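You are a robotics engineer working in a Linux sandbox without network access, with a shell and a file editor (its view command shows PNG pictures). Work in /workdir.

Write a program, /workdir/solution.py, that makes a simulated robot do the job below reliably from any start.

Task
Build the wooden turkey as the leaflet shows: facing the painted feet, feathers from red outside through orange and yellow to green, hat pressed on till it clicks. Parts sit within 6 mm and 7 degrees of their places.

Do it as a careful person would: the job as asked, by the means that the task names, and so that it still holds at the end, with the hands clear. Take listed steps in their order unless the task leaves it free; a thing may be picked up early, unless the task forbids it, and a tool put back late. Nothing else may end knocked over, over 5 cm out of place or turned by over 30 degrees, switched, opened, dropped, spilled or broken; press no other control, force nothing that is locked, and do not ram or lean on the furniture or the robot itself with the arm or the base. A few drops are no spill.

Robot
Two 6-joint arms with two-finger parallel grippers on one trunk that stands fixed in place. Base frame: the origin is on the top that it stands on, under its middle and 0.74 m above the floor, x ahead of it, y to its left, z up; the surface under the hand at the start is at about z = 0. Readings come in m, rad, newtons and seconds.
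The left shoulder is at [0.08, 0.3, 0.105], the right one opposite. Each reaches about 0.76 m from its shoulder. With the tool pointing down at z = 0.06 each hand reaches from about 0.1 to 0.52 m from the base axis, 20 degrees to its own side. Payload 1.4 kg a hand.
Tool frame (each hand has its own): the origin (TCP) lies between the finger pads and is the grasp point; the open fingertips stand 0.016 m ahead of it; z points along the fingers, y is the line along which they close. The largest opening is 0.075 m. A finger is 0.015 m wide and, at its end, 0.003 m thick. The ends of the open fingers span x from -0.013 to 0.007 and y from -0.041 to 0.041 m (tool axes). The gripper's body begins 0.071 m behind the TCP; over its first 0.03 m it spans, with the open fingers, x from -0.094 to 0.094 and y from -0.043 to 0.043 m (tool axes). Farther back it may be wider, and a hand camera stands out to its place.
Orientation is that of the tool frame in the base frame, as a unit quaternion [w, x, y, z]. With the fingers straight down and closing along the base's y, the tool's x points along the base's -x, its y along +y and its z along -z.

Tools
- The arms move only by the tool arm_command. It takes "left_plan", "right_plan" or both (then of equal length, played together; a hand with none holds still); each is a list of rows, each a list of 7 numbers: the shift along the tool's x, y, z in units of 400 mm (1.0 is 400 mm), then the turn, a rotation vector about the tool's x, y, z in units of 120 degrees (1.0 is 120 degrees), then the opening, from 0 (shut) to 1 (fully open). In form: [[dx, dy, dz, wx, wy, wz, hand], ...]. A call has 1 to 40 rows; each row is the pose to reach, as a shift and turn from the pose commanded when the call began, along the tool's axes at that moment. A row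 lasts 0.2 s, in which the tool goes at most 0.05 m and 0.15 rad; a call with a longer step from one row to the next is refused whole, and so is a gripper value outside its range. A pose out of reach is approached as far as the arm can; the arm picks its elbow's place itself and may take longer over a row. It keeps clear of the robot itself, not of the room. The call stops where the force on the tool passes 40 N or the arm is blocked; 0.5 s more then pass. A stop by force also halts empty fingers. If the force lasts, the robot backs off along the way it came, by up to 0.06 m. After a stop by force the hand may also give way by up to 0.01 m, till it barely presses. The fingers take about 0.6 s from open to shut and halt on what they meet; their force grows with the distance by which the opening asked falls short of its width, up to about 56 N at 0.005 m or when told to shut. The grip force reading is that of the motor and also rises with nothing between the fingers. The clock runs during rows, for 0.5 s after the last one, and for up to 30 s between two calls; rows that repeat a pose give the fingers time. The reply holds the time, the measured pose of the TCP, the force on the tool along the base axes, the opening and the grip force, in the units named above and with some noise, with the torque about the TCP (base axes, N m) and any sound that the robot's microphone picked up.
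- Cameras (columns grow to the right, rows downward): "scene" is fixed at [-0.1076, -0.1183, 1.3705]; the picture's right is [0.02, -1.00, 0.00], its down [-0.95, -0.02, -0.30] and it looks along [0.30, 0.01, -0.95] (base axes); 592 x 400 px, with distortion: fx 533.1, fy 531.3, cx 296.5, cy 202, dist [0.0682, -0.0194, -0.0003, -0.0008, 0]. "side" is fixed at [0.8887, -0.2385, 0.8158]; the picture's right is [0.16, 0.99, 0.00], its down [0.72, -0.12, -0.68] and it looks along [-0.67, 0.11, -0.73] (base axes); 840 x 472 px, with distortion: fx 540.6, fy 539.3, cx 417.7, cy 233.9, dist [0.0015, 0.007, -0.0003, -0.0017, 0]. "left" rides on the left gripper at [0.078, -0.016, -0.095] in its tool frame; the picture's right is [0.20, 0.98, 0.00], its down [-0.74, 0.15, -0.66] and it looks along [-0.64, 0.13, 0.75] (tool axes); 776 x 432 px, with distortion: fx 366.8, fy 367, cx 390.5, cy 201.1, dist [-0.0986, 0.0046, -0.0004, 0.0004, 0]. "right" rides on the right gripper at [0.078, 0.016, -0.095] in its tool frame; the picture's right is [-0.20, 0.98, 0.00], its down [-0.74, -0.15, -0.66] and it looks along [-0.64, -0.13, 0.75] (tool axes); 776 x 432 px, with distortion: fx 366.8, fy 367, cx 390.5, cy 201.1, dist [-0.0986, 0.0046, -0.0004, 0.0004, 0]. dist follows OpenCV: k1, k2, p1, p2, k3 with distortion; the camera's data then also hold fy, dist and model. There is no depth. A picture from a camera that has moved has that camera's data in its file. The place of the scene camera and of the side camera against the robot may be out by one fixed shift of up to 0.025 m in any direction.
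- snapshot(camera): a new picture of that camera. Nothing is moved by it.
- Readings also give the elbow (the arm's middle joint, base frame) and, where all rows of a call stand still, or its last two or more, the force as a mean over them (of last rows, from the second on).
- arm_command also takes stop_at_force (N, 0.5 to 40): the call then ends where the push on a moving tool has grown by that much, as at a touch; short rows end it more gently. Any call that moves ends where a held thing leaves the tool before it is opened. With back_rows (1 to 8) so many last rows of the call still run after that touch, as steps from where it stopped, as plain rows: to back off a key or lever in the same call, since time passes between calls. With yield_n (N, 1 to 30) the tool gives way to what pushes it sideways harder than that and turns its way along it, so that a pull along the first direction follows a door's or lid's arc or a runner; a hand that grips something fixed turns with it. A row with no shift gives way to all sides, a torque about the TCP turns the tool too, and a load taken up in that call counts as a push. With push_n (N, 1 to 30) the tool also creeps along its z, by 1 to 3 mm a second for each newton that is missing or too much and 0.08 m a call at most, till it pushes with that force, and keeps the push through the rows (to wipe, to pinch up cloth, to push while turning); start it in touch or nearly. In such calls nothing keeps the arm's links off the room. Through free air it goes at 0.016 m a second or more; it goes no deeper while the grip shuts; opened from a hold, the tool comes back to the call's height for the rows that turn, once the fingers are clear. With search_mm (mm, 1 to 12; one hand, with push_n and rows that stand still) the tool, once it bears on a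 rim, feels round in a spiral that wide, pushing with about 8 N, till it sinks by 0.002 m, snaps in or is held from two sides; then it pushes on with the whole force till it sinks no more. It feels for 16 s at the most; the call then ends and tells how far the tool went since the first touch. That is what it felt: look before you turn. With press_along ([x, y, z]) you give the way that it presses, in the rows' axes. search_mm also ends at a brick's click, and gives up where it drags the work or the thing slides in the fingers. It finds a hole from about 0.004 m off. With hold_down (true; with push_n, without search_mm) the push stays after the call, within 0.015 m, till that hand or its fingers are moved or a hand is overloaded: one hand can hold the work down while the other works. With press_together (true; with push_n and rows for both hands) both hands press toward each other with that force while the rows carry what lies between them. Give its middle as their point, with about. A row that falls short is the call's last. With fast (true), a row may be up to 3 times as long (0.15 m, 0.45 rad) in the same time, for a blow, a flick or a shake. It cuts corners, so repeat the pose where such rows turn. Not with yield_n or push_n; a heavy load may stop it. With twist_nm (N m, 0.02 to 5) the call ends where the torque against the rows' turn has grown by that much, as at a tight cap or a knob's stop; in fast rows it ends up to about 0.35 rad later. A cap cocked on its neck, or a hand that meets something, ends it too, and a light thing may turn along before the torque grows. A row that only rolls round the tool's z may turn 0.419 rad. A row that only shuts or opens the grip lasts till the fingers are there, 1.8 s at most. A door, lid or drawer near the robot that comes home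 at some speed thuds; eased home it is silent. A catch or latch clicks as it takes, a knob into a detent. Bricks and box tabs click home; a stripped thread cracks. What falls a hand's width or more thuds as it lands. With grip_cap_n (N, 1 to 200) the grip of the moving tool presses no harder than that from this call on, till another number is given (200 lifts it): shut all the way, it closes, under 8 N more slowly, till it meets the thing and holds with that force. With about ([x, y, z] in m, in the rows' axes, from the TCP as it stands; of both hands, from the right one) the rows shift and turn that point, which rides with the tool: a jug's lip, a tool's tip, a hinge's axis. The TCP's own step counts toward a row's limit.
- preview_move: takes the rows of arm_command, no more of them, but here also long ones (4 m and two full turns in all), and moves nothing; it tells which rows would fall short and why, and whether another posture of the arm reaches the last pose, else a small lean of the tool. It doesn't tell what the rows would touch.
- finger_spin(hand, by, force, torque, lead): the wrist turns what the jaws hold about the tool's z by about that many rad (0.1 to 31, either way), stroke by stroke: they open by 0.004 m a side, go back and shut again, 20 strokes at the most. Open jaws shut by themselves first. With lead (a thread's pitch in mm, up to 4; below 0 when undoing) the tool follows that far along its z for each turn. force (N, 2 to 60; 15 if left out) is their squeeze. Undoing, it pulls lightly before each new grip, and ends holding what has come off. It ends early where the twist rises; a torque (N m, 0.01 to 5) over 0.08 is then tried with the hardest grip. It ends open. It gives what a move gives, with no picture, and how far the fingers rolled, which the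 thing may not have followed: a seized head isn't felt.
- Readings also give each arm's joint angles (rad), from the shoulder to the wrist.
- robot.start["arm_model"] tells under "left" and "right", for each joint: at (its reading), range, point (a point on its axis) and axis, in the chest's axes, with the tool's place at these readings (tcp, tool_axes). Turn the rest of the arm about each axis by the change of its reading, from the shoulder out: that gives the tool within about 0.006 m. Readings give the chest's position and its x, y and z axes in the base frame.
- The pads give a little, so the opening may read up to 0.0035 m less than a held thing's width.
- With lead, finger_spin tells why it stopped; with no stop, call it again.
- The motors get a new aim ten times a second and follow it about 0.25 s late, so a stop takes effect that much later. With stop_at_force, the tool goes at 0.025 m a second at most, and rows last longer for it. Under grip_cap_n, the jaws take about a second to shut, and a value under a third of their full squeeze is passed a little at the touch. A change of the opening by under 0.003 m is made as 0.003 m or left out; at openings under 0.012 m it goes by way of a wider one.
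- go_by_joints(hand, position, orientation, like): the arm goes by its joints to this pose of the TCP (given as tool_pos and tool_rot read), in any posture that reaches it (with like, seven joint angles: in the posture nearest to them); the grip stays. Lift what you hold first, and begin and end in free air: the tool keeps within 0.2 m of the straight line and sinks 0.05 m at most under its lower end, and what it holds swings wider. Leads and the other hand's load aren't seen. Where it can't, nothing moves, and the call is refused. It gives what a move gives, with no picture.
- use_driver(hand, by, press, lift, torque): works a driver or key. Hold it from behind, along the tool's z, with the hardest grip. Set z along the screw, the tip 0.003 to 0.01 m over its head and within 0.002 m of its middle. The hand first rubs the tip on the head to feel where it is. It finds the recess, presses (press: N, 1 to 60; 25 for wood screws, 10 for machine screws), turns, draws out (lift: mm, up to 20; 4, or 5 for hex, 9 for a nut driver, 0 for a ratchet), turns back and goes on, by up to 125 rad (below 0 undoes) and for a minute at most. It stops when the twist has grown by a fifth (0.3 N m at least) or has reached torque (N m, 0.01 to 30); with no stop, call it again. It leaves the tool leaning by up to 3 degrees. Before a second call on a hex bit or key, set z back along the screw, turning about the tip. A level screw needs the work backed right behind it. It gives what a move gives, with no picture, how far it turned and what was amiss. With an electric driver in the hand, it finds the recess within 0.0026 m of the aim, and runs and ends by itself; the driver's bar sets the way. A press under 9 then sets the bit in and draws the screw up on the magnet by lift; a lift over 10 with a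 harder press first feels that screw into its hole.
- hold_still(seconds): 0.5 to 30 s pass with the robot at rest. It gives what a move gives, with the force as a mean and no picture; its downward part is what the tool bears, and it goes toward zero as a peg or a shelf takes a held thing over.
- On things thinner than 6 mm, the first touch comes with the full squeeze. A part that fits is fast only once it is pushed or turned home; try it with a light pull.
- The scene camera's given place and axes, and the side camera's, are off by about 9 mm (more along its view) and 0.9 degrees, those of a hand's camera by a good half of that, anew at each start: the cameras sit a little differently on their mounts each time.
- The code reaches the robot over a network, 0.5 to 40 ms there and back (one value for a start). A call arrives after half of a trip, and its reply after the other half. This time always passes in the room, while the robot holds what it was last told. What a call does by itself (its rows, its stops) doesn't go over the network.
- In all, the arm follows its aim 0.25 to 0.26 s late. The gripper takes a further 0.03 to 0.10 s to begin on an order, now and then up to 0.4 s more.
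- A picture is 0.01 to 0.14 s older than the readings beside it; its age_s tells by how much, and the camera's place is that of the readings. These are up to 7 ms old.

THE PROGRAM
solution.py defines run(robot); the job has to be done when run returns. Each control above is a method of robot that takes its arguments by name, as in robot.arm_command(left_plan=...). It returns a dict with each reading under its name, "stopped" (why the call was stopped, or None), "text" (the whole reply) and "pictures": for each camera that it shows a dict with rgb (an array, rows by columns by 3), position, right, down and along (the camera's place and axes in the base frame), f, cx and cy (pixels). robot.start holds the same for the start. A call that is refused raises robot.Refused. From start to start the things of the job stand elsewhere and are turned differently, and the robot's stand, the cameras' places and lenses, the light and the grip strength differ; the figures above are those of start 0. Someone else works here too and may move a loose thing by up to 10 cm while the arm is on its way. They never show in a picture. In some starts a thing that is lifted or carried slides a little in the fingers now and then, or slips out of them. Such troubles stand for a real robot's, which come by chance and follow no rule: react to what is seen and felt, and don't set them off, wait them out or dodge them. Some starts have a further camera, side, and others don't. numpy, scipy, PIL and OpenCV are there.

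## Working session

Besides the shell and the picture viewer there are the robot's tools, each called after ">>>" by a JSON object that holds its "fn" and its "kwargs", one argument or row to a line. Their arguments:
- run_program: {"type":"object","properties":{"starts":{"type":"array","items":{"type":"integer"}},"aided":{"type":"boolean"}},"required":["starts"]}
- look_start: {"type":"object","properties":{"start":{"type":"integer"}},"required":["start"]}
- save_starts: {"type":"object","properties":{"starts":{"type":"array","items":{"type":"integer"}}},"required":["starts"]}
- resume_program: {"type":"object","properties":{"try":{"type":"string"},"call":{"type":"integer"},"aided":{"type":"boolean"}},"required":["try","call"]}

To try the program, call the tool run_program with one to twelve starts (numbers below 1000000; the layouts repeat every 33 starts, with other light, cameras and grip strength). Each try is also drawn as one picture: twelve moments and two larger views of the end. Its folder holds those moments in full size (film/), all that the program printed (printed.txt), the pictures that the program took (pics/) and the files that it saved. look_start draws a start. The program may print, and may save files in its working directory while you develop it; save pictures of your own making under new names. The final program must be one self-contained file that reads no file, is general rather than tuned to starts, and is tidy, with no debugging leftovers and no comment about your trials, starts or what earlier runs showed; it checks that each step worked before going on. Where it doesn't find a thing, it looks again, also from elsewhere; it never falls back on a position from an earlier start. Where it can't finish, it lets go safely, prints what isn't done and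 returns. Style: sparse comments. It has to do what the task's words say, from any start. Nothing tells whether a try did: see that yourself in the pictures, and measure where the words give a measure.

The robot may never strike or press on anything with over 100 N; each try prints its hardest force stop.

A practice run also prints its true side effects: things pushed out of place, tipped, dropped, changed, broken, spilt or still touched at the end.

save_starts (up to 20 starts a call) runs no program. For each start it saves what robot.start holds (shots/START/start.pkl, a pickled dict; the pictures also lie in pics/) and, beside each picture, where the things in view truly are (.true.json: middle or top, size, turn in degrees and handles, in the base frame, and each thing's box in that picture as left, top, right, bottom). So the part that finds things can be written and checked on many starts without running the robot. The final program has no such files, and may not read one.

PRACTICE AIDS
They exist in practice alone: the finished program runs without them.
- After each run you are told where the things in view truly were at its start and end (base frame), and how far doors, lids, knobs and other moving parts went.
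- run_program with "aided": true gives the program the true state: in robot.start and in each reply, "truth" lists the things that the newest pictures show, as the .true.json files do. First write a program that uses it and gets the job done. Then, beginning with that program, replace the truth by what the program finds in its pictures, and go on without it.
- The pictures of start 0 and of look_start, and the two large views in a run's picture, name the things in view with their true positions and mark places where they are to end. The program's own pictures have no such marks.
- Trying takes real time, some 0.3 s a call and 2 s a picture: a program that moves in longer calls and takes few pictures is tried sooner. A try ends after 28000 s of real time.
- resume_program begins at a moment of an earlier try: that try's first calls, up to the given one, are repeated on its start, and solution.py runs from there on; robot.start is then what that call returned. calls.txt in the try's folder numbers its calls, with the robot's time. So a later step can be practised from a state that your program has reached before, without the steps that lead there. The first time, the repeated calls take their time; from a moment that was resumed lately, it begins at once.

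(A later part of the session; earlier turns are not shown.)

```bash
/workdir/dev/L
```

```text
017_start0
=== step 2 wing call 84 t=95.9 real 0
 > pick call 84 wing right at [ 4.  0. 21.] z[  0.   0. -10.] w6 open36 cost0.2
  look 89 right  [4 seen]
  look 92 right  [4 seen]
  look 99 right wing+(92/90,136,s1,x5) [3 seen]
 > seat call 99 wing right at [ 2.8  0.1 21.1] z[  0.   0. -10.] w6 open36 cost0.2
  look 102 right wing+(79/74,135,s1,x1) [5 seen]
    tip call 102 [ 7.1  0.9 11.3] rot [-0.1 -1.1  0.3] sd [0.4 0.2 0.5] F [0.8, -1.2, -0.6]
 > helper_view call 102 
  look 107 right wing+(82/74,135,s1,x0) [5 seen]
    tip call 107 [-1.3  1.1  8.7] rot [ 0.1 -0.   0.4] sd [0.4 0.2 0.5] F [-0.9, 1.1, 0.9]
  look 108 left wing+(87/86,177,s1,x1) [5 seen]
    tip call 108 [-1.2  1.   8.8] rot [ 0.2 -0.1  0.4] sd [0.2 0.2 0.2] F [-0.9, 1.1, 0.9]
    tip call 110 [-1.6 -0.3  4.9] rot [0.1 0.1 0.1] sd [0.4 0.6 0.3] F [-0.7, 2.2, 0.0]
    tip call 112 [-1.9 -0.8  2.7] rot [ 0.   0.2 -0. ] sd [0.5 0.6 0.4] F [-0.6, 2.4, 0.8]
    tip call 114 [ 0.2 -0.5  2.3] rot [-0.2 -0.1 -0.1] sd [0.5 0.7 0.4] F [-0.6, 2.9, 0.6]
    tip call 116 [ 0.4  0.9 -0.9] rot [-0.  -0.   0.6] sd [0.6 0.8 0.4] F [-4.2, 1.5, 4.3]
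    tip call 118 [ 0.2  1.2 -1.2] rot [-0.2 -0.2  1.5] sd [0.6 0.8 0.4] F [-7.1, 0.8, 6.2]
  look 123 right wing+(86/77,134,s1,x0) [5 seen]
    tip call 123 [-1.1  1.6  7.6] rot [0.1 0.1 0.1] sd [0.4 0.3 0.4] F [-1.3, 1.4, 1.7]
  look 124 left wing+(84/84,177,s1,x1) [5 seen]
    tip call 124 [-1.9  0.3  8. ] rot [0.5 0.4 1.1] sd [0.5 0.6 0.2] F [-1.3, 1.4, 1.7]
    tip call 126 [0.5 0.6 3.1] rot [0.1 0.  0.2] sd [0.7 0.8 0.4] F [0.2, 2.4, 1.3]
    tip call 128 [0.8 0.2 1.9] rot [ 0.1 -0.   0. ] sd [0.7 0.9 0.4] F [-1.1, 3.9, 1.3]
    tip call 130 [-0.3  0.5  0.2] rot [-0.1 -0.1  0.4] sd [0.8 0.9 0.4] F [-4.1, 2.6, 3.1]
  look 135 right wing+(82/77,134,s1,x0) [5 seen]
    tip call 135 [0.7 3.6 6.5] rot [-0.1 -0.2 -0.3] sd [0.4 0.3 0.4] F [-1.3, 0.6, 1.3]
  look 136 left wing+(93/92,175,s1,x1) [5 seen]
    tip call 136 [-0.5  2.3  6.6] rot [ 0.4 -0.2  0.9] sd [0.6 0.6 0.2] F [-1.3, 0.6, 1.3]
    tip call 138 [-1.4  1.1  3. ] rot [0.3 0.1 0.1] sd [0.6 0.8 0.3] F [-0.1, 1.7, 1.2]
    tip call 140 [-0.5 -0.6  2.2] rot [-0.1  0.2 -0.2] sd [0.7 0.8 0.4] F [-1.0, 0.6, 0.6]
    tip call 142 [ 0.4 -0.4  0.4] rot [-0.4 -0.   1. ] sd [0.8 0.9 0.4] F [-5.7, 1.0, 4.5]
  look 147 right wing+(77/71,134,s1,x0)(77/71,134,s1,x0)(80/75,134,s4,x0) [5 seen]
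    tip call 147 [2.1 2.9 7. ] rot [-0.3  0.1 -0.6] sd [0.4 0.3 0.4] F [-1.2, 0.7, 1.5]
  look 148 left wing+(94/93,173,s1,x0) [5 seen]
    tip call 148 [2.1 2.8 6.9] rot [-0.3  0.2 -0.5] sd [0.3 0.2 0.2] F [-1.2, 0.7, 1.5]
    tip call 150 [ 0.7 -1.4  3.7] rot [-0.5 -0.1 -0.4] sd [0.5 0.6 0.3] F [-0.7, -2.2, 0.0]
    tip call 152 [2.7 1.6 2. ] rot [ 0.4 -0.2  0.8] sd [0.5 0.6 0.4] F [-0.3, -0.9, -0.1]
    tip call 154 [0.9 2.  2.1] rot [-0.1  0.2 -0.1] sd [0.6 0.7 0.4] F [-0.4, 1.7, 1.1]
    tip call 156 [ 0.5 -1.4  2.1] rot [-0.1  0.  -0.1] sd [0.6 0.7 0.4] F [-0.1, -1.9, -1.6]
    tip call 158 [2.1 1.6 1.6] rot [ 0.2 -0.1  0.2] sd [0.7 0.8 0.4] F [-0.7, 1.5, 0.9]
    tip call 160 [ 1.7  2.2 -0.2] rot [0.2 0.  0.6] sd [0.7 0.8 0.4] F [-4.2, 0.2, 4.1]
  look 165 right wing+(80/76,134,s1,x0) [5 seen]
    tip call 165 [-1.5  3.1  7.6] rot [ 0.4 -0.1  0. ] sd [0.3 0.2 0.4] F [-0.5, 1.8, 0.4]
  look 166 left wing+(88/87,175,s1,x1) [5 seen]
    tip call 166 [-1.5  3.1  7.3] rot [ 0.4 -0.1  0.1] sd [0.2 0.2 0.2] F [-0.5, 1.8, 0.4]
    tip call 168 [-1.2  0.2  3.8] rot [ 0.   0.  -0.1] sd [0.4 0.6 0.3] F [-0.6, 0.7, 1.7]
    tip call 170 [-1.1  0.2  1.4] rot [-0.   0.1 -0. ] sd [0.5 0.7 0.3] F [-1.4, 1.4, 1.5]
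    tip call 172 [-1.6  1.2 -0.6] rot [ 0. -0.  1.] sd [0.6 0.7 0.4] F [-4.3, 1.5, 5.3]
    tip call 174 [-1.8  1.4 -0.9] rot [-0.3 -0.3  1.6] sd [0.6 0.8 0.4] F [-7.6, 0.7, 6.1]
  look 179 right wing+(80/75,134,s1,x0) [5 seen]
    tip call 179 [-0.1  4.1  6.9] rot [ 0.2 -0.1  0.6] sd [0.3 0.2 0.4] F [-0.6, 2.1, -0.1]
  look 180 left wing+(90/90,174,s1,x1) [5 seen]
    tip call 180 [-0.1  4.1  6.8] rot [ 0.2 -0.1  0.7] sd [0.2 0.2 0.2] F [-0.6, 2.1, -0.1]
    tip call 182 [-1.2  3.1  2.8] rot [ 0.4 -0.  -0. ] sd [0.4 0.5 0.3] F [0.4, -0.3, 0.4]
    tip call 184 [-1.6  0.7  2.3] rot [-0.1  0.2 -0.3] sd [0.5 0.6 0.3] F [-1.4, 1.0, 1.1]
    tip call 186 [0.7 1.8 1.2] rot [0. 0. 0.] sd [0.5 0.6 0.3] F [-0.2, -0.2, 0.4]
    tip call 188 [-1.   2.3 -0.2] rot [-0.   0.1  0.5] sd [0.6 0.7 0.4] F [-4.6, 1.2, 3.7]
    tip call 190 [-1.2  2.5 -0.5] rot [-0.1  0.1  1.6] sd [0.6 0.7 0.4] F [-7.5, 0.3, 6.6]
  look 195 right wing+(82/79,134,s1,x0) [5 seen]
    tip call 195 [-2.9 -1.1  8.8] rot [-0.2  0.2 -0.3] sd [0.4 0.3 0.4] F [-0.4, 1.2, 1.0]
  look 196 left wing+(89/89,175,s1,x0) [5 seen]
    tip call 196 [-3.  -1.   8.4] rot [-0.2  0.2 -0.2] sd [0.3 0.2 0.2] F [-0.4, 1.2, 1.0]
    tip call 198 [-1.6 -1.2  4.6] rot [-0.2  0.1 -0.3] sd [0.4 0.5 0.3] F [-0.6, 0.2, 0.7]
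    tip call 200 [-0.7 -2.   2. ] rot [-0.2  0.1 -0.3] sd [0.5 0.6 0.3] F [0.0, 0.0, 0.5]
    tip call 202 [-1.8 -1.1 -0.4] rot [-0.1  0.2 -0. ] sd [0.6 0.7 0.4] F [-5.0, 0.9, 4.7]
    tip call 204 [-2.6 -0.9 -1.1] rot [-0.1  0.3  1.4] sd [0.6 0.7 0.4] F [-7.8, 1.3, 8.8]
!!! MISHAP call 206 the wing does not go in
time 122.65818738937378 117.82712149620056 206 192.1
```

```bash
cd /workdir && ls && wc -l src/*.py dev/*.py && ls runs | tail -20 && cat solution.py
```

```text
dev
pics
runs
shots
solution.py
src
start0
   191 src/a_base.py
   167 src/b_shapes.py
   191 src/c_kit.py
   285 src/d_vision.py
   297 src/e_world.py
   134 src/f_find.py
   137 src/g_space.py
   219 src/h_plan.py
   162 src/i_pilot.py
   231 src/j_job.py
    85 dev/ba.py
    23 dev/col.py
    19 dev/col2.py
    82 dev/dbg.py
    39 dev/dv.py
     4 dev/ed.py
    98 dev/ex.py
    11 dev/f1.py
    57 dev/fit.py
    15 dev/g1.py
    61 dev/g2.py
    15 dev/k0.py
    35 dev/k1.py
    31 dev/k2.py
    17 dev/k3.py
    14 dev/k4.py
    23 dev/k5.py
     9 dev/k6.py
    11 dev/mont.py
    21 dev/old_kit.py
    30 dev/p1.py
    26 dev/p2.py
     4 dev/p3.py
    64 dev/pkit.py
    12 dev/q1.py
    18 dev/r1.py
    14 dev/s1.py
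    13 dev/t1.py
    11 dev/t2.py
    27 dev/t3.py
    11 dev/t4.py
    18 dev/t5.py
    16 dev/t6.py
    15 dev/tr.py
    15 dev/tr_.py
  2978 total
003_start12
004_start0
005_start16
005_start4
006_start16
007_start16
008_start0
009_start0
009_start5
010_start5
011_start0
012_start0
013_start0
014_start0
015_start0
016_start0
017_start0
import sys; sys.path.insert(0,'/workdir/dev')
from dbg import *
def run(robot):
    b=resume(robot,'016_start0',84)
    try:
        for st in b.steps[2:4]:
            try: b.carry_out(st)
            except Mishap:
                if any(a.held for a in b.arms.values()): break
    except Exception: log(traceback.format_exc())
    b.save('end'); dump(b); log('time',time.time()-b.robot.t0,b.robot.spent,b.robot.n,b.reply['t'])
```

```bash
cd /workdir && cat src/a_base.py src/b_shapes.py src/c_kit.py
```

```text
import math

import cv2
import numpy as np
from scipy.spatial.transform import Rotation

X, Y, Z = np.eye(3)
HANDS = ("left", "right")
rad = math.radians


# ---------------------------------------------------------------- rigid motions

def unit(v):
    v = np.asarray(v, float)
    return v / (np.linalg.norm(v, axis=-1, keepdims=True) + 1e-12)


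def rot(w):
    return cv2.Rodrigues(np.asarray(w, float))[0]


def rotvec(R):
    return Rotation.from_matrix(R).as_rotvec()


def pose(p=(0, 0, 0), R=None):
    T = np.eye(4)
    T[:3, 3] = p
    if R is not None:
        T[:3, :3] = R
    return T


def turn(axis, angle):
    return pose(R=rot(np.asarray(axis) * angle))


def inv(T):
    out = np.zeros_like(T)
    Rt = np.swapaxes(T[..., :3, :3], -1, -2)
    out[..., :3, :3] = Rt
    out[..., :3, 3] = -(Rt @ T[..., :3, 3:])[..., 0]
    out[..., 3, 3] = 1
    return out


def apply(T, p):
    return np.asarray(p) @ T[:3, :3].T + T[:3, 3]


def step(v):
    """Pose from a shift and a rotation vector."""
    return pose(v[:3], rot(v[3:]))


def unstep(T):
    return np.concatenate([T[:3, 3], rotvec(T[:3, :3])])


def gap(A, B):
    """Distance and angle between two poses."""
    c = (np.trace(A[:3, :3].T @ B[:3, :3]) - 1) / 2
    return float(np.linalg.norm(A[:3, 3] - B[:3, 3])), math.acos(min(1.0, max(-1.0, c)))


def blend(A, B, s):
    d = rotvec(A[:3, :3].T @ B[:3, :3])
    return pose(A[:3, 3] + s * (B[:3, 3] - A[:3, 3]), A[:3, :3] @ rot(d * s))


def shifted(T, d):
    out = T.copy()
    out[..., :3, 3] += d
    return out


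def frame(p, z, y):
    """Pose at p with the given z axis and its y axis as near to y as can be."""
    z = unit(z)
    x = unit(np.cross(y, z))
    return pose(p, np.column_stack([x, np.cross(z, x), z]))


def skew(v):
    S = np.zeros(v.shape[:-1] + (3, 3))
    S[..., 0, 1], S[..., 0, 2], S[..., 1, 2] = -v[..., 2], v[..., 1], -v[..., 0]
    return S - np.swapaxes(S, -1, -2)


def adjoint(T):
    """Turns a step in the axes of T into a step in the axes that T is given in."""
    A = np.zeros((6, 6))
    A[:3, :3] = A[3:, 3:] = T[:3, :3]
    A[:3, 3:] = skew(T[:3, 3]) @ T[:3, :3]
    return A


def root(S):
    sizes, axes = np.linalg.eigh(S)
    return axes * np.sqrt(np.maximum(sizes, 1e-14))


def spread(mm, degrees):
    """Covariance of a step, from its deviations along and about the three axes."""
    return np.diag(np.concatenate([np.ones(3) * mm / 1000, np.radians(np.ones(3) * degrees)]) ** 2)


# ---------------------------------------------------------------- arm kinematics

FOOT = {"left": np.array([0.06, 0.3, 0.105]), "right": np.array([0.06, -0.3, 0.105])}
LINKS = np.array([[0, 0, 0], [0.02, 0, 0], [0, 0, 0.264], [-0.06, 0, 0.245], [0, 0, 0.074], [0, 0, 0]])
AXES = (2, 1, 1, 1, 0, 2)
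TCP = np.array([0.044, 0, 0.1663])
FOREARM = math.hypot(0.06, 0.245)
CRANK = math.atan2(0.06, 0.245)
Q_LOW = np.array([-2.55, -1.535, 0.035, -1.535, -1.535, -2.059])
Q_HIGH = np.array([2.55, 2.059, 3.054, 1.535, 1.535, 2.059])
Q_SIGN = {"left": np.array([-1, 1, 1, 1, -1, -1]), "right": np.ones(6)}
Q_ZERO = np.array([0, 0, 0, 0, math.pi / 2, 0])
CAMERA_AT = {"left": np.array([0.078, -0.016, -0.095]), "right": np.array([0.078, 0.016, -0.095])}
MASSES = ((1, (0, 0, 0.13), 1.3), (2, (-0.055, 0, 0.125), 0.9), (3, (-0.04, 0, 0.06), 0.45),
          (4, (0, 0, 0.03), 0.38), (5, (0.005, 0, 0.09), 0.6))
OPENING = 0.075


def joints_of(hand, reading):
    return (np.delete(np.asarray(reading, float), 2) - Q_ZERO) * Q_SIGN[hand]


def link_frames(hand, q):
    """Frames of the six links and the tool, for joint angles of shape (..., 6)."""
    q = np.asarray(q, float)
    out = np.zeros(q.shape[:-1] + (7, 4, 4))
    T = np.broadcast_to(pose(FOOT[hand]), q.shape[:-1] + (4, 4))
    for i, a in enumerate(AXES):
        L = np.zeros(q.shape[:-1] + (4, 4))
        b, c = (a + 1) % 3, (a + 2) % 3
        co, si = np.cos(q[..., i]), np.sin(q[..., i])
        L[..., a, a] = L[..., 3, 3] = 1
        L[..., b, b] = L[..., c, c] = co
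        L[..., c, b], L[..., b, c] = si, -si
        L[..., :3, 3] = LINKS[i]
        T = T @ L
        out[..., i, :, :] = T
    out[..., 6, :, :] = T @ pose(TCP)
    return out


def forward(hand, q):
    return link_frames(hand, q)[..., 6, :, :]


def inverse(hand, T):
    """Joint angles for tool poses (..., 4, 4), and their room to the joints' ends (below 0: out of reach)."""
    R = T[..., :3, :3]
    w = T[..., :3, 3] - R @ TCP - FOOT[hand]
    q0 = np.arctan2(w[..., 1], w[..., 0])
    c, s = np.cos(q0), np.sin(q0)
    zr, zn = R[..., 0, 2] * c + R[..., 1, 2] * s, -R[..., 0, 2] * s + R[..., 1, 2] * c
    pitch = np.arctan2(zr, R[..., 2, 2])
    pitch = np.where(pitch < -1.0, pitch + 2 * math.pi, pitch)
    q4 = -np.arcsin(np.clip(zn, -1, 1))
    across = np.stack([np.cos(pitch) * c, np.cos(pitch) * s, -np.sin(pitch)], -1)
    q5 = np.arctan2(-(R[..., :, 1] * across).sum(-1), (R[..., :, 0] * across).sum(-1))
    r = np.hypot(w[..., 0], w[..., 1]) - LINKS[1, 0] - LINKS[4, 2] * np.sin(pitch)
    h = w[..., 2] - LINKS[4, 2] * np.cos(pitch)
    upper = LINKS[2, 2]
    ce = (r * r + h * h - upper ** 2 - FOREARM ** 2) / (2 * upper * FOREARM)
    bend = np.arccos(np.clip(ce, -1, 1))
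    q1 = np.arctan2(r, h) - np.arctan2(FOREARM * np.sin(bend), upper + FOREARM * np.cos(bend))
    q2 = bend + CRANK
    q = np.stack([q0, q1, q2, pitch - q1 - q2, q4, q5], -1)
    room = np.minimum(q - Q_LOW, Q_HIGH - q).min(-1)
    room = np.minimum(room, np.where(ce > 1, 1 - ce - 0.2, 0.5 * (bend - 0.4)))
    return q, np.minimum(room, 4 * (np.hypot(w[..., 0], w[..., 1]) - 0.04))


def joint_twists(frames):
    """The step of the tool, in base axes, per radian of each joint (6 x 6)."""
    axes = frames[range(6), :3, AXES]
    return np.hstack([np.cross(frames[:6, :3, 3], axes), axes]).T


def gravity_torques(frames, load=0.0):
    twists, torques = joint_twists(frames), np.zeros(6)
    for link, point, mass in MASSES + ((6, (0, 0, 0), load),):
        force = -9.81 * mass * Z
        wrench = np.concatenate([force, np.cross(apply(frames[link], point), force)])
        torques[:link + 1] += (wrench @ twists)[:link + 1]
    return torques
from a_base import *
from scipy.spatial import ConvexHull

# ---------------------------------------------------------------- shapes

PAINTS = ("grey", "black", "stand", "pine", "body", "head", "wing", "red", "orange", "yellow", "green", "paper")
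SHARP, SMOOTH, MARK = range(3)


class Solid:
    """A convex piece of a thing."""

    def __init__(self, points, paint):
        self.hull = hull = ConvexHull(points)
        self.corners = hull.points[hull.vertices]
        _, first, self.faces = np.unique(hull.equations.round(5) + 0.0, axis=0, return_index=True, return_inverse=True)
        self.normals, self.offsets = hull.equations[first, :3], hull.equations[first, 3]
        self.paint = PAINTS.index(paint)
        self.middle = (self.corners.min(0) + self.corners.max(0)) / 2
        self.half = self.corners.max(0) - self.middle
        self.radius = np.linalg.norm(self.corners - self.middle, axis=1).max()

    def edges(self):
        for i, (simplex, others) in enumerate(zip(self.hull.simplices, self.hull.neighbors)):
            for k, j in enumerate(others):
                if j > i and self.faces[i] != self.faces[j]:
                    yield *self.hull.points[np.delete(simplex, k)], self.faces[i], self.faces[j]

    def across(self, face, a, b):
        """The way from the edge a-b over the given face to its far side."""
        on = self.corners[np.abs(self.corners @ self.normals[face] + self.offsets[face]) < 2e-5]
        side = np.cross(self.normals[face], unit(b - a))
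        reach = (on - a) @ side
        return side * reach[np.abs(reach).argmax()]

    def skin(self, spacing):
        """Points about so far apart on the surface, corners and edges first."""
        triangles = self.hull.points[self.hull.simplices]
        count = int(4 * self.radius / spacing) + 2
        a, b = (g.ravel() for g in np.meshgrid(*[np.linspace(0, 1, count)] * 2))
        mix = np.column_stack([a, b, 1 - a - b])[a + b < 1.0001]
        rims = [np.linspace(p, q, count) for p, q, f, g in self.edges() if self.normals[f] @ self.normals[g] < 0.8]
        pool, chosen = np.concatenate([self.corners, *rims, (mix @ triangles).reshape(-1, 3)]), []
        while len(pool):
            chosen.append(pool[0])
            near = spacing * (0.4 if len(chosen) < min(len(self.corners), 10) else 0.9)
            pool = pool[((pool - pool[0]) ** 2).sum(1) > near ** 2]
        return np.array(chosen)

    def distance(self, points, cap):
        """At most the points' distances from the solid (below 0 inside); rough beyond cap."""
        out = np.abs(points - self.middle) - self.half
        out = np.sqrt((np.maximum(out, 0) ** 2).sum(-1))
        near = out < cap
        planes = (points[near] @ self.normals.T + self.offsets).max(-1)
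        out[near] = np.where(planes < 0, planes, np.maximum(planes, out[near]))
        return out


class Shape:
    """Convex solids (given in mm), with sample points on the edges that a camera can see."""

    def __init__(self):
        self.solids, self.rows, self.bare = [], [], []

    def edge(self, a, b, n1, n2, w1, w2, kind, paint, tone=0):
        count = max(1, round(np.linalg.norm(b - a) / 0.001))
        points = a + (np.arange(count)[:, None] + 0.5) / count * (b - a)
        rest = np.concatenate([(b - a) / count, n1, n2, w1, w2, [kind, paint, tone, len(self.solids) - 1]])
        self.rows.append(np.hstack([points, np.tile(rest, (count, 1))]))

    def add(self, points, paint="black", seen=True):
        solid = Solid(np.asarray(points, float) / 1000, paint)
        self.solids.append(solid)
        for a, b, f1, f2 in solid.edges() if seen else ():
            n1, n2 = solid.normals[f1], solid.normals[f2]
            self.edge(a, b, n1, n2, solid.across(f1, a, b), solid.across(f2, a, b),
                      SHARP if n1 @ n2 < 0.5 else SMOOTH, solid.paint)
        return self

    def mark(self, T, outline, tone, width=None):
        """A darker (tone -1) or lighter (+1) patch in the x-y plane of T."""
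        points = apply(T, np.column_stack([np.asarray(outline) / 1000, np.zeros(len(outline))]))
        for a, b in zip(points, np.roll(points, -1, 0)):
            side = np.cross(T[:3, 2], unit(b - a))
            reach = (points - a) @ side
            reach = reach[np.abs(reach).argmax()]
            inward = side * (reach if width is None else math.copysign(width / 1000, reach))
            self.edge(a, b, T[:3, 2], T[:3, 2], inward, inward, MARK, self.solids[0].paint, tone)
        return self

    def done(self, spacing=None):
        rows = np.concatenate([np.zeros((0, 22))] + self.rows)
        for i, solid in enumerate(self.solids):
            buried = (solid.distance(rows[:, :3], 0.01) < 2e-4) & (rows[:, 21] != i) & (rows[:, 18] != MARK)
            for n in (rows[:, 6:9], rows[:, 9:12]) if buried.any() else ():
                keep = ~(buried & (solid.distance(rows[:, :3] + n * 3e-4, 0.01) < 1e-4))
                rows[~keep, 18] = -1
        rows = rows[rows[:, 18] >= 0]
        self.points, self.tangent, self.n1, self.n2, self.w1, self.w2 = np.split(rows[:, :18], 6, axis=1)
        self.kind, self.paint, self.tone = rows[:, 18:21].astype(int).T
        self.rank = np.arange(len(rows)) * 0.6180339887 % 1
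        self.corners = np.concatenate([s.corners for s in self.solids])
        self.middle = (self.corners.min(0) + self.corners.max(0)) / 2
        self.half = self.corners.max(0) - self.middle
        self.radius = np.linalg.norm(self.corners - self.middle, axis=1).max()
        if spacing:
            self.probes = np.concatenate([s.skin(spacing / 1000) for s in self.solids])
        self.rows = None
        return self

    def distance(self, points, cap=0.05):
        return np.minimum.reduce([s.distance(points, cap) for s in self.solids])


def lump(*solids, spacing=None, paint="black"):
    """A shape that hides and blocks, but is not looked for."""
    shape = Shape()
    for points in solids:
        shape.add(points, paint, seen=False)
    return shape.done(spacing)


def box(x, y, z):
    return [(a, b, c) for a in x for b in y for c in z]


def plate(outline, thickness):
    return [(x, y, z) for x, z in outline for y in (-thickness / 2, thickness / 2)]


def mirrored(half):
    return list(half) + [(-x, z) for x, z in half[::-1] if x]


def arc(radius, height, start, end, count):
    return [(radius * math.sin(a), height + radius * math.cos(a)) for a in np.radians(np.linspace(start, end, count))]


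def drum(*rings, count=32, x=0):
    turns = np.linspace(0, 2 * math.pi, count, endpoint=False)
    return [(x + r * math.cos(a), r * math.sin(a), z) for r, z in rings for a in turns]


def tenon(width, depth, length, chamfer=1):
    w, d = width / 2, depth / 2
    return box((-w, w), (-d, d), (0, chamfer - length)) + box((chamfer - w, w - chamfer), (chamfer - d, d - chamfer), [-length])


def oblong(width, depth):
    return mirrored([(width / 2, -depth / 2), (width / 2, depth / 2)])


def stroke(a, b, width):
    a, b = np.array(a, float), np.array(b, float)
    n = unit([a[1] - b[1], b[0] - a[0]]) * width / 2
    return [a + n, b + n, b - n, a - n]


def at(x, y, z, lean=0):
    """A frame at a place in mm, leaning by so many degrees toward +x."""
    return pose(np.array([x, y, z]) / 1000, rot(Y * rad(lean)))


def face(y):
    """The frame of a plate's face: its x and y are the plate's x and z."""
    return pose([0, y / 1000, 0], np.column_stack([X, Z, Y * np.sign(y)]))
from b_shapes import *

# ---------------------------------------------------------------- the robot's shapes

def finger_pieces(side):
    """One finger from its tip to its root, with its gripping face in the plane y = 0."""
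    stations = [(15.4, 5.8, -7.3, 2.6, 2.6, 0.3), (-3, 6.8, -21.5, 5.0, 4.5, 0.4), (-14, 7.3, -31, 6.7, 6, 0.6),
                (-43, 7.7, -62, 18.5, 14, 2.5), (-55, 7.5, -95, 24.3, 20, 4), (-67, 7.5, -97, 24.5, 20, 4.5)]
    rings = [[(p, side * t, z), (p, side * c, z), (p - 2 * c - 0.5, 0, z), (m, 0, z), (m, side * u, z)]
             for z, p, m, t, u, c in stations]
    return rings[0] + rings[1] + rings[2], rings[2] + rings[3], rings[3] + rings[4] + rings[5]


def open_fingers(width):
    shape = Shape()
    for side in SIDES:
        for points in finger_pieces(side):
            shape.add(np.array(points) + Y * side * width * 500)
    shape.done()
    shape.rank[(shape.points[:, 2] < -0.0645) | (shape.points[:, 0] < -0.04)] = 1e9
    return shape


SIDES = (-1, 1)
FINGERS = {side: [lump(points, spacing=s) for points, s in zip(finger_pieces(side), (4, 7, 11))] for side in SIDES}
PALM = lump(box((-95, 6), (-48, 48), (-91, -67)), drum((31, -91), (31, -195), count=10, x=-44), spacing=13)
CAMERA = {hand: lump(box((-14, 14), (-14, 14), (-20, 10)) + CAMERA_AT[hand] * 1000,
                     box((-20, -14), (-9, 9), (-132, -108)) + (box((-6, 6), (-7, 7), (-18, -4)) + CAMERA_AT[hand] * 1000).tolist(),
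                     spacing=10) for hand in HANDS}
LINK_SHAPES = {1: lump(box((-32, 32), (-42, 42), (20, 296)), spacing=28, paint="grey"),
               2: lump(box((-92, -28), (-36, 36), (0, 275)), box((-80, 30), (-42, 42), (-32, 30)), spacing=25, paint="grey"),
               3: lump(box((-98, 32), (-42, 42), (-30, 106)), spacing=18)}
FOOT_SHAPE = lump(box((-40, 52), (-45, 45), (-105, 32)), box((-40, 40), (-102, 102), (-105, -85)))
POLE = lump(drum((55, 0), (55, 90), count=12), box((-30, 30), (-28, 28), (0, 100)) + box((-130, -70), (-28, 28), [720]))


def hand_shapes(hand, tool, width):
    """The gripper's shapes with their poses, the two fingertips first."""
    fingers = {side: tool @ pose([0, side * width / 2, 0]) for side in SIDES}
    return [(FINGERS[side][i], fingers[side]) for i in range(3) for side in SIDES] + [(PALM, tool), (CAMERA[hand], tool)]


def arm_shapes(hand, frames, width):
    return hand_shapes(hand, frames[..., 6, :, :], width) + [(s, frames[..., i, :, :]) for i, s in LINK_SHAPES.items()]


# ---------------------------------------------------------------- the kit (mm; a part's origin is the root of its tenon)

HALF_TURN = turn(Z, math.pi)
TAIL_SLOT, BODY_SLOT = at(0, 45, 26), at(0, -15, 26)
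NECK_SOCKET, HAT_SEAT = at(0, 0, 92), at(0, 0, 70.4)
WING_SOCKETS = [at(0, 0, 42, 55) @ at(0, 0, 50), at(0, 0, 42, -55) @ at(0, 0, 50) @ HALF_TURN]
FAN_SOCKETS = {k: at(0, 0, 35, 16 * k) @ at(0, 0, 65) for k in range(-3, 4)}
FEATHERS = ("red", "orange", "yellow", "green")


def stand_shape():
    s = Shape().add(box((-100, 100), (-80, 80), (0, 26)), "stand")
    s.mark(TAIL_SLOT, oblong(81.2, 17.1), -1).mark(BODY_SLOT, oblong(41.1, 25), -1)
    for x in (-20.8, 20.8):
        for a, b in (((0, -38), (0, -48)), ((0, -56), (0, -73)), ((4.1, -55.5), (13.6, -68.2)), ((-4.1, -55.5), (-13.6, -68.2))):
            s.mark(at(x, 0, 26), stroke(a, b, 2), 1)
    return s.done()


def rack_shape():
    return Shape().add(box((-115, 115), (-100, 100), (0, 26)), "pine").mark(at(0, 0, 26), oblong(41.3, 25.3), -1).done()


def tail_shape():
    s = Shape().add(plate([(64.9, 0), (-64.9, 0)] + arc(64.9, 35, -90, 90, 41), 23.9), "pine").add(tenon(80, 16, 14), "pine")
    for socket in FAN_SOCKETS.values():
        s.mark(socket, oblong(10.1, 7), -1)
    return s.done(7)


def body_shape():
    foot = math.degrees(math.acos(-42 / 49.9))
    s = Shape().add(plate(arc(49.9, 42, -foot, foot, 61), 35.8), "body").add(tenon(40, 24, 14), "body")
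    for socket in WING_SOCKETS + [NECK_SOCKET]:
        s.mark(socket, oblong(10.1, 7), -1)
    return s.done(7)


def head_shape():
    top = math.degrees(math.acos(18.4 / 21))
    s = Shape().add(plate(arc(21, 52, top, 360 - top, 31), 15.8), "head").add(plate(mirrored([(7.9, 0), (10.6, 35)]), 15.8), "head")
    s.add(tenon(9, 6, 20.4), "head").add(drum((4, 70.4), (4, 79.5), count=16), "head", seen=False)
    s.add(box((-5, 5), [-7.9], (42, 52)) + [(0, -18, 47)], "yellow", seen=False)
    s.add(box((-3, 3), (-7.9, -9.5), (24, 42)), "red", seen=False)
    for x in (-7.5, 7.5):
        s.mark(face(-7.9), np.array(arc(4.7, 57, 0, 330, 12)) + [x, 0], 1, 2.5)
    return s.done(4)


def wing_shape():
    outline = [(-5.2, 0), (-9.7, 4.7), (-12.8, 8.6), (-11.9, 22.8), (0, 31.8), (20.2, 32.4), (45.8, 24.1), (61.3, 12.4),
               (51.1, 4.8), (30.1, 0)]
    s = Shape().add(plate(outline, 6), "wing").add(tenon(9, 6, 20.7), "wing")
    for y in (-3, 3):
        for low, high, tip in ((22.9, 25.8, (50, 15.9)), (14.8, 17.7, (55.5, 12.3)), (6.9, 9.7, (60, 8.7))):
            s.mark(face(y), [(3.9, low), (3.9, high), tip], -1, 2)
    return s.done(4)


def feather_shape(paint):
    vane = mirrored([(3.7, 0), (13, 56), (16.3, 82), (16.3, 96.4), (13.2, 110.5), (7.2, 121), (0, 126)])
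    s = Shape().add(plate(vane, 5.9), paint).add(tenon(9, 5.9, 16), paint)
    for y in (-2.95, 2.95):
        s.mark(face(y), stroke((0, 15.8), (0, 86.7), 1.9), 1).mark(face(y), mirrored([(0, 86.7), (5, 99.4), (0, 115)]), 1, 4)
    return s.done(5)


def leaflet_shape():
    s = Shape().add([(x, y + d, z) for x in (-210, 210) for y, z in ((-88, 1), (40, 265)) for d in (0, 1.5)], "paper")
    return s.add(box((-190, 190), (-80, 97), [0]) + box((-190, 190), (40, 44), [245]), "grey", seen=False).done()


class Grasp:
    """A pose of the tool on a part, with the part's width there and a cost for how poorly it holds."""

    def __init__(self, T, width, cost):
        self.pose, self.width, self.cost = T, width, cost


def pinches(closing, width, spots, angles, both=False):
    """Grasps that close along one of the part's axes and come in at these angles about it. spots: x, z and a cost."""
    straight = Y if closing is Z else -Z
    return [Grasp(frame([x / 1000, 0, z / 1000], rot(closing * a) @ straight, closing * way), width / 1000, cost)
            for x, z, cost in spots for a in np.radians(angles) for way in ((1, -1) if both else (1,))]


def rim_pinches(width, radius, height, depths, angles):
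    return [g for a in angles for depth, cost in depths for g in pinches(
        Y, width, [((radius - depth) * math.sin(rad(a)), height + (radius - depth) * math.cos(rad(a)), cost)], [a])]


def lying(shape, R):
    """The shape's pose on a level top when it is turned by R, its middle over the origin."""
    middle = R @ shape.middle
    return pose([-middle[0], -middle[1], -(shape.corners @ R.T)[:, 2].min()], R)


class Kind:
    """What is known beforehand of one sort of thing."""

    def __init__(self, shape, tenon=0, mass=0.01, grasps=(), turns=1, tilts=(0,), wobble=0.3):
        self.shape, self.tenon, self.mass, self.wobble = shape, tenon / 1000, mass, wobble
        self.paint = shape.solids[0].paint
        self.turns = [turn(Z, 2 * math.pi * k / turns) for k in range(turns)]
        self.rests = [lying(shape, rot(X * rad(t)) if np.isscalar(t) else rot(np.radians(t))) for t in tilts]
        self.grasps = [g for g in grasps if self.fits(g)]

    def fits(self, grasp):
        shapes = hand_shapes("left", grasp.pose, grasp.width + 0.002)[:7]
        return min(self.shape.distance(apply(T, s.probes)).min() - (0.004 if s is PALM else 0) for s, T in shapes) > 0


def around(limit, size=15):
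    return np.arange(-limit, limit + 1, size)


def feather_kind(paint):
    grasps = pinches(Y, 6, [(0, 114, 0.3), (0, 98, 0.15), (0, 82, 0.05), (0, 66, 0), (0, 42, 0.15)], around(135))
    grasps += pinches(X, 32.6, [(0, 89, 0.3)], around(135)) + pinches(X, 22.5, [(0, 42, 0.5)], around(135))
    return Kind(feather_shape(paint), 16, 0.01, grasps, 2, (90,), 1.5)


KINDS = {
    "stand": Kind(stand_shape()),
    "rack": Kind(rack_shape(), turns=2),
    "quiver": Kind(Shape().add(box((-105, 105), (-65, 65), (0, 22)), "pine").done(), turns=2),
    "leaflet": Kind(leaflet_shape()),
    "tail": Kind(tail_shape(), 14, 0.17, rim_pinches(24, 65, 35, [(58, 0.2), (42, 0), (26, 0.05), (10, 0.3)], around(90)), 2, (0, 90)),
    "body": Kind(body_shape(), 14, 0.17, rim_pinches(36, 50, 42, [(56, 0.2), (40, 0), (24, 0.05), (10, 0.3)], around(105))
                 + pinches(X, 40, [(0, -8.5, 1.0)], [-120, -105, -90, 90, 105, 120]), 2, (0, 90), 1.0),
    "wing": Kind(wing_shape(), 20.7, 0.01, pinches(Y, 6, [(-3, 19, 0.1), (4, 21, 0), (18, 20, 0.2), (33, 17, 0.5), (48, 14, 0.7)], around(165), both=True)
                 + pinches(Z, 32.4, [(15, 16.2, 0.6)], [-30, 0, 30, 150, 180, 210], both=True), 1, (90, -90), 1.0),
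    "head": Kind(head_shape(), 20.4, 0.02, pinches(X, 42, [(0, 52, 0.1)], around(135), both=True)
                 + pinches(X, 19.5, [(0, 14, 0.2)], around(135), both=True)
                 + pinches(Y, 16, [(0, 69, 0.4), (13, 54, 0.4), (-13, 54, 0.4), (0, 10, 0.3)], around(135), both=True),
                 1, (77.5, -90), 8.0),
    "hat": Kind(Shape().add(drum((22, 0), (22, 3))).add(drum((14.6, 3), (12, 29.7))).done(4), 9, 0.01,
                pinches(Y, 27.5, [(0, 21, 0)], around(90, 7.5)), 24),
    **{paint: feather_kind(paint) for paint in FEATHERS}}

# Where the holders keep parts.
HOLDS = {
    "rack": [("tail", at(-40, 75, 26)), ("wing", at(30, -75, 26)), ("wing", at(-30, -75, 26) @ HALF_TURN),
             ("body", at(0, 0, 26)), ("head", at(85, 75, 26)), ("head", at(85, 75, 26) @ HALF_TURN)],
    "quiver": [("feather", at(x, y, 21)) for y, xs in ((-45, (-54, 0, 54)), (45, (-81, -27, 27, 81))) for x in xs]}
```

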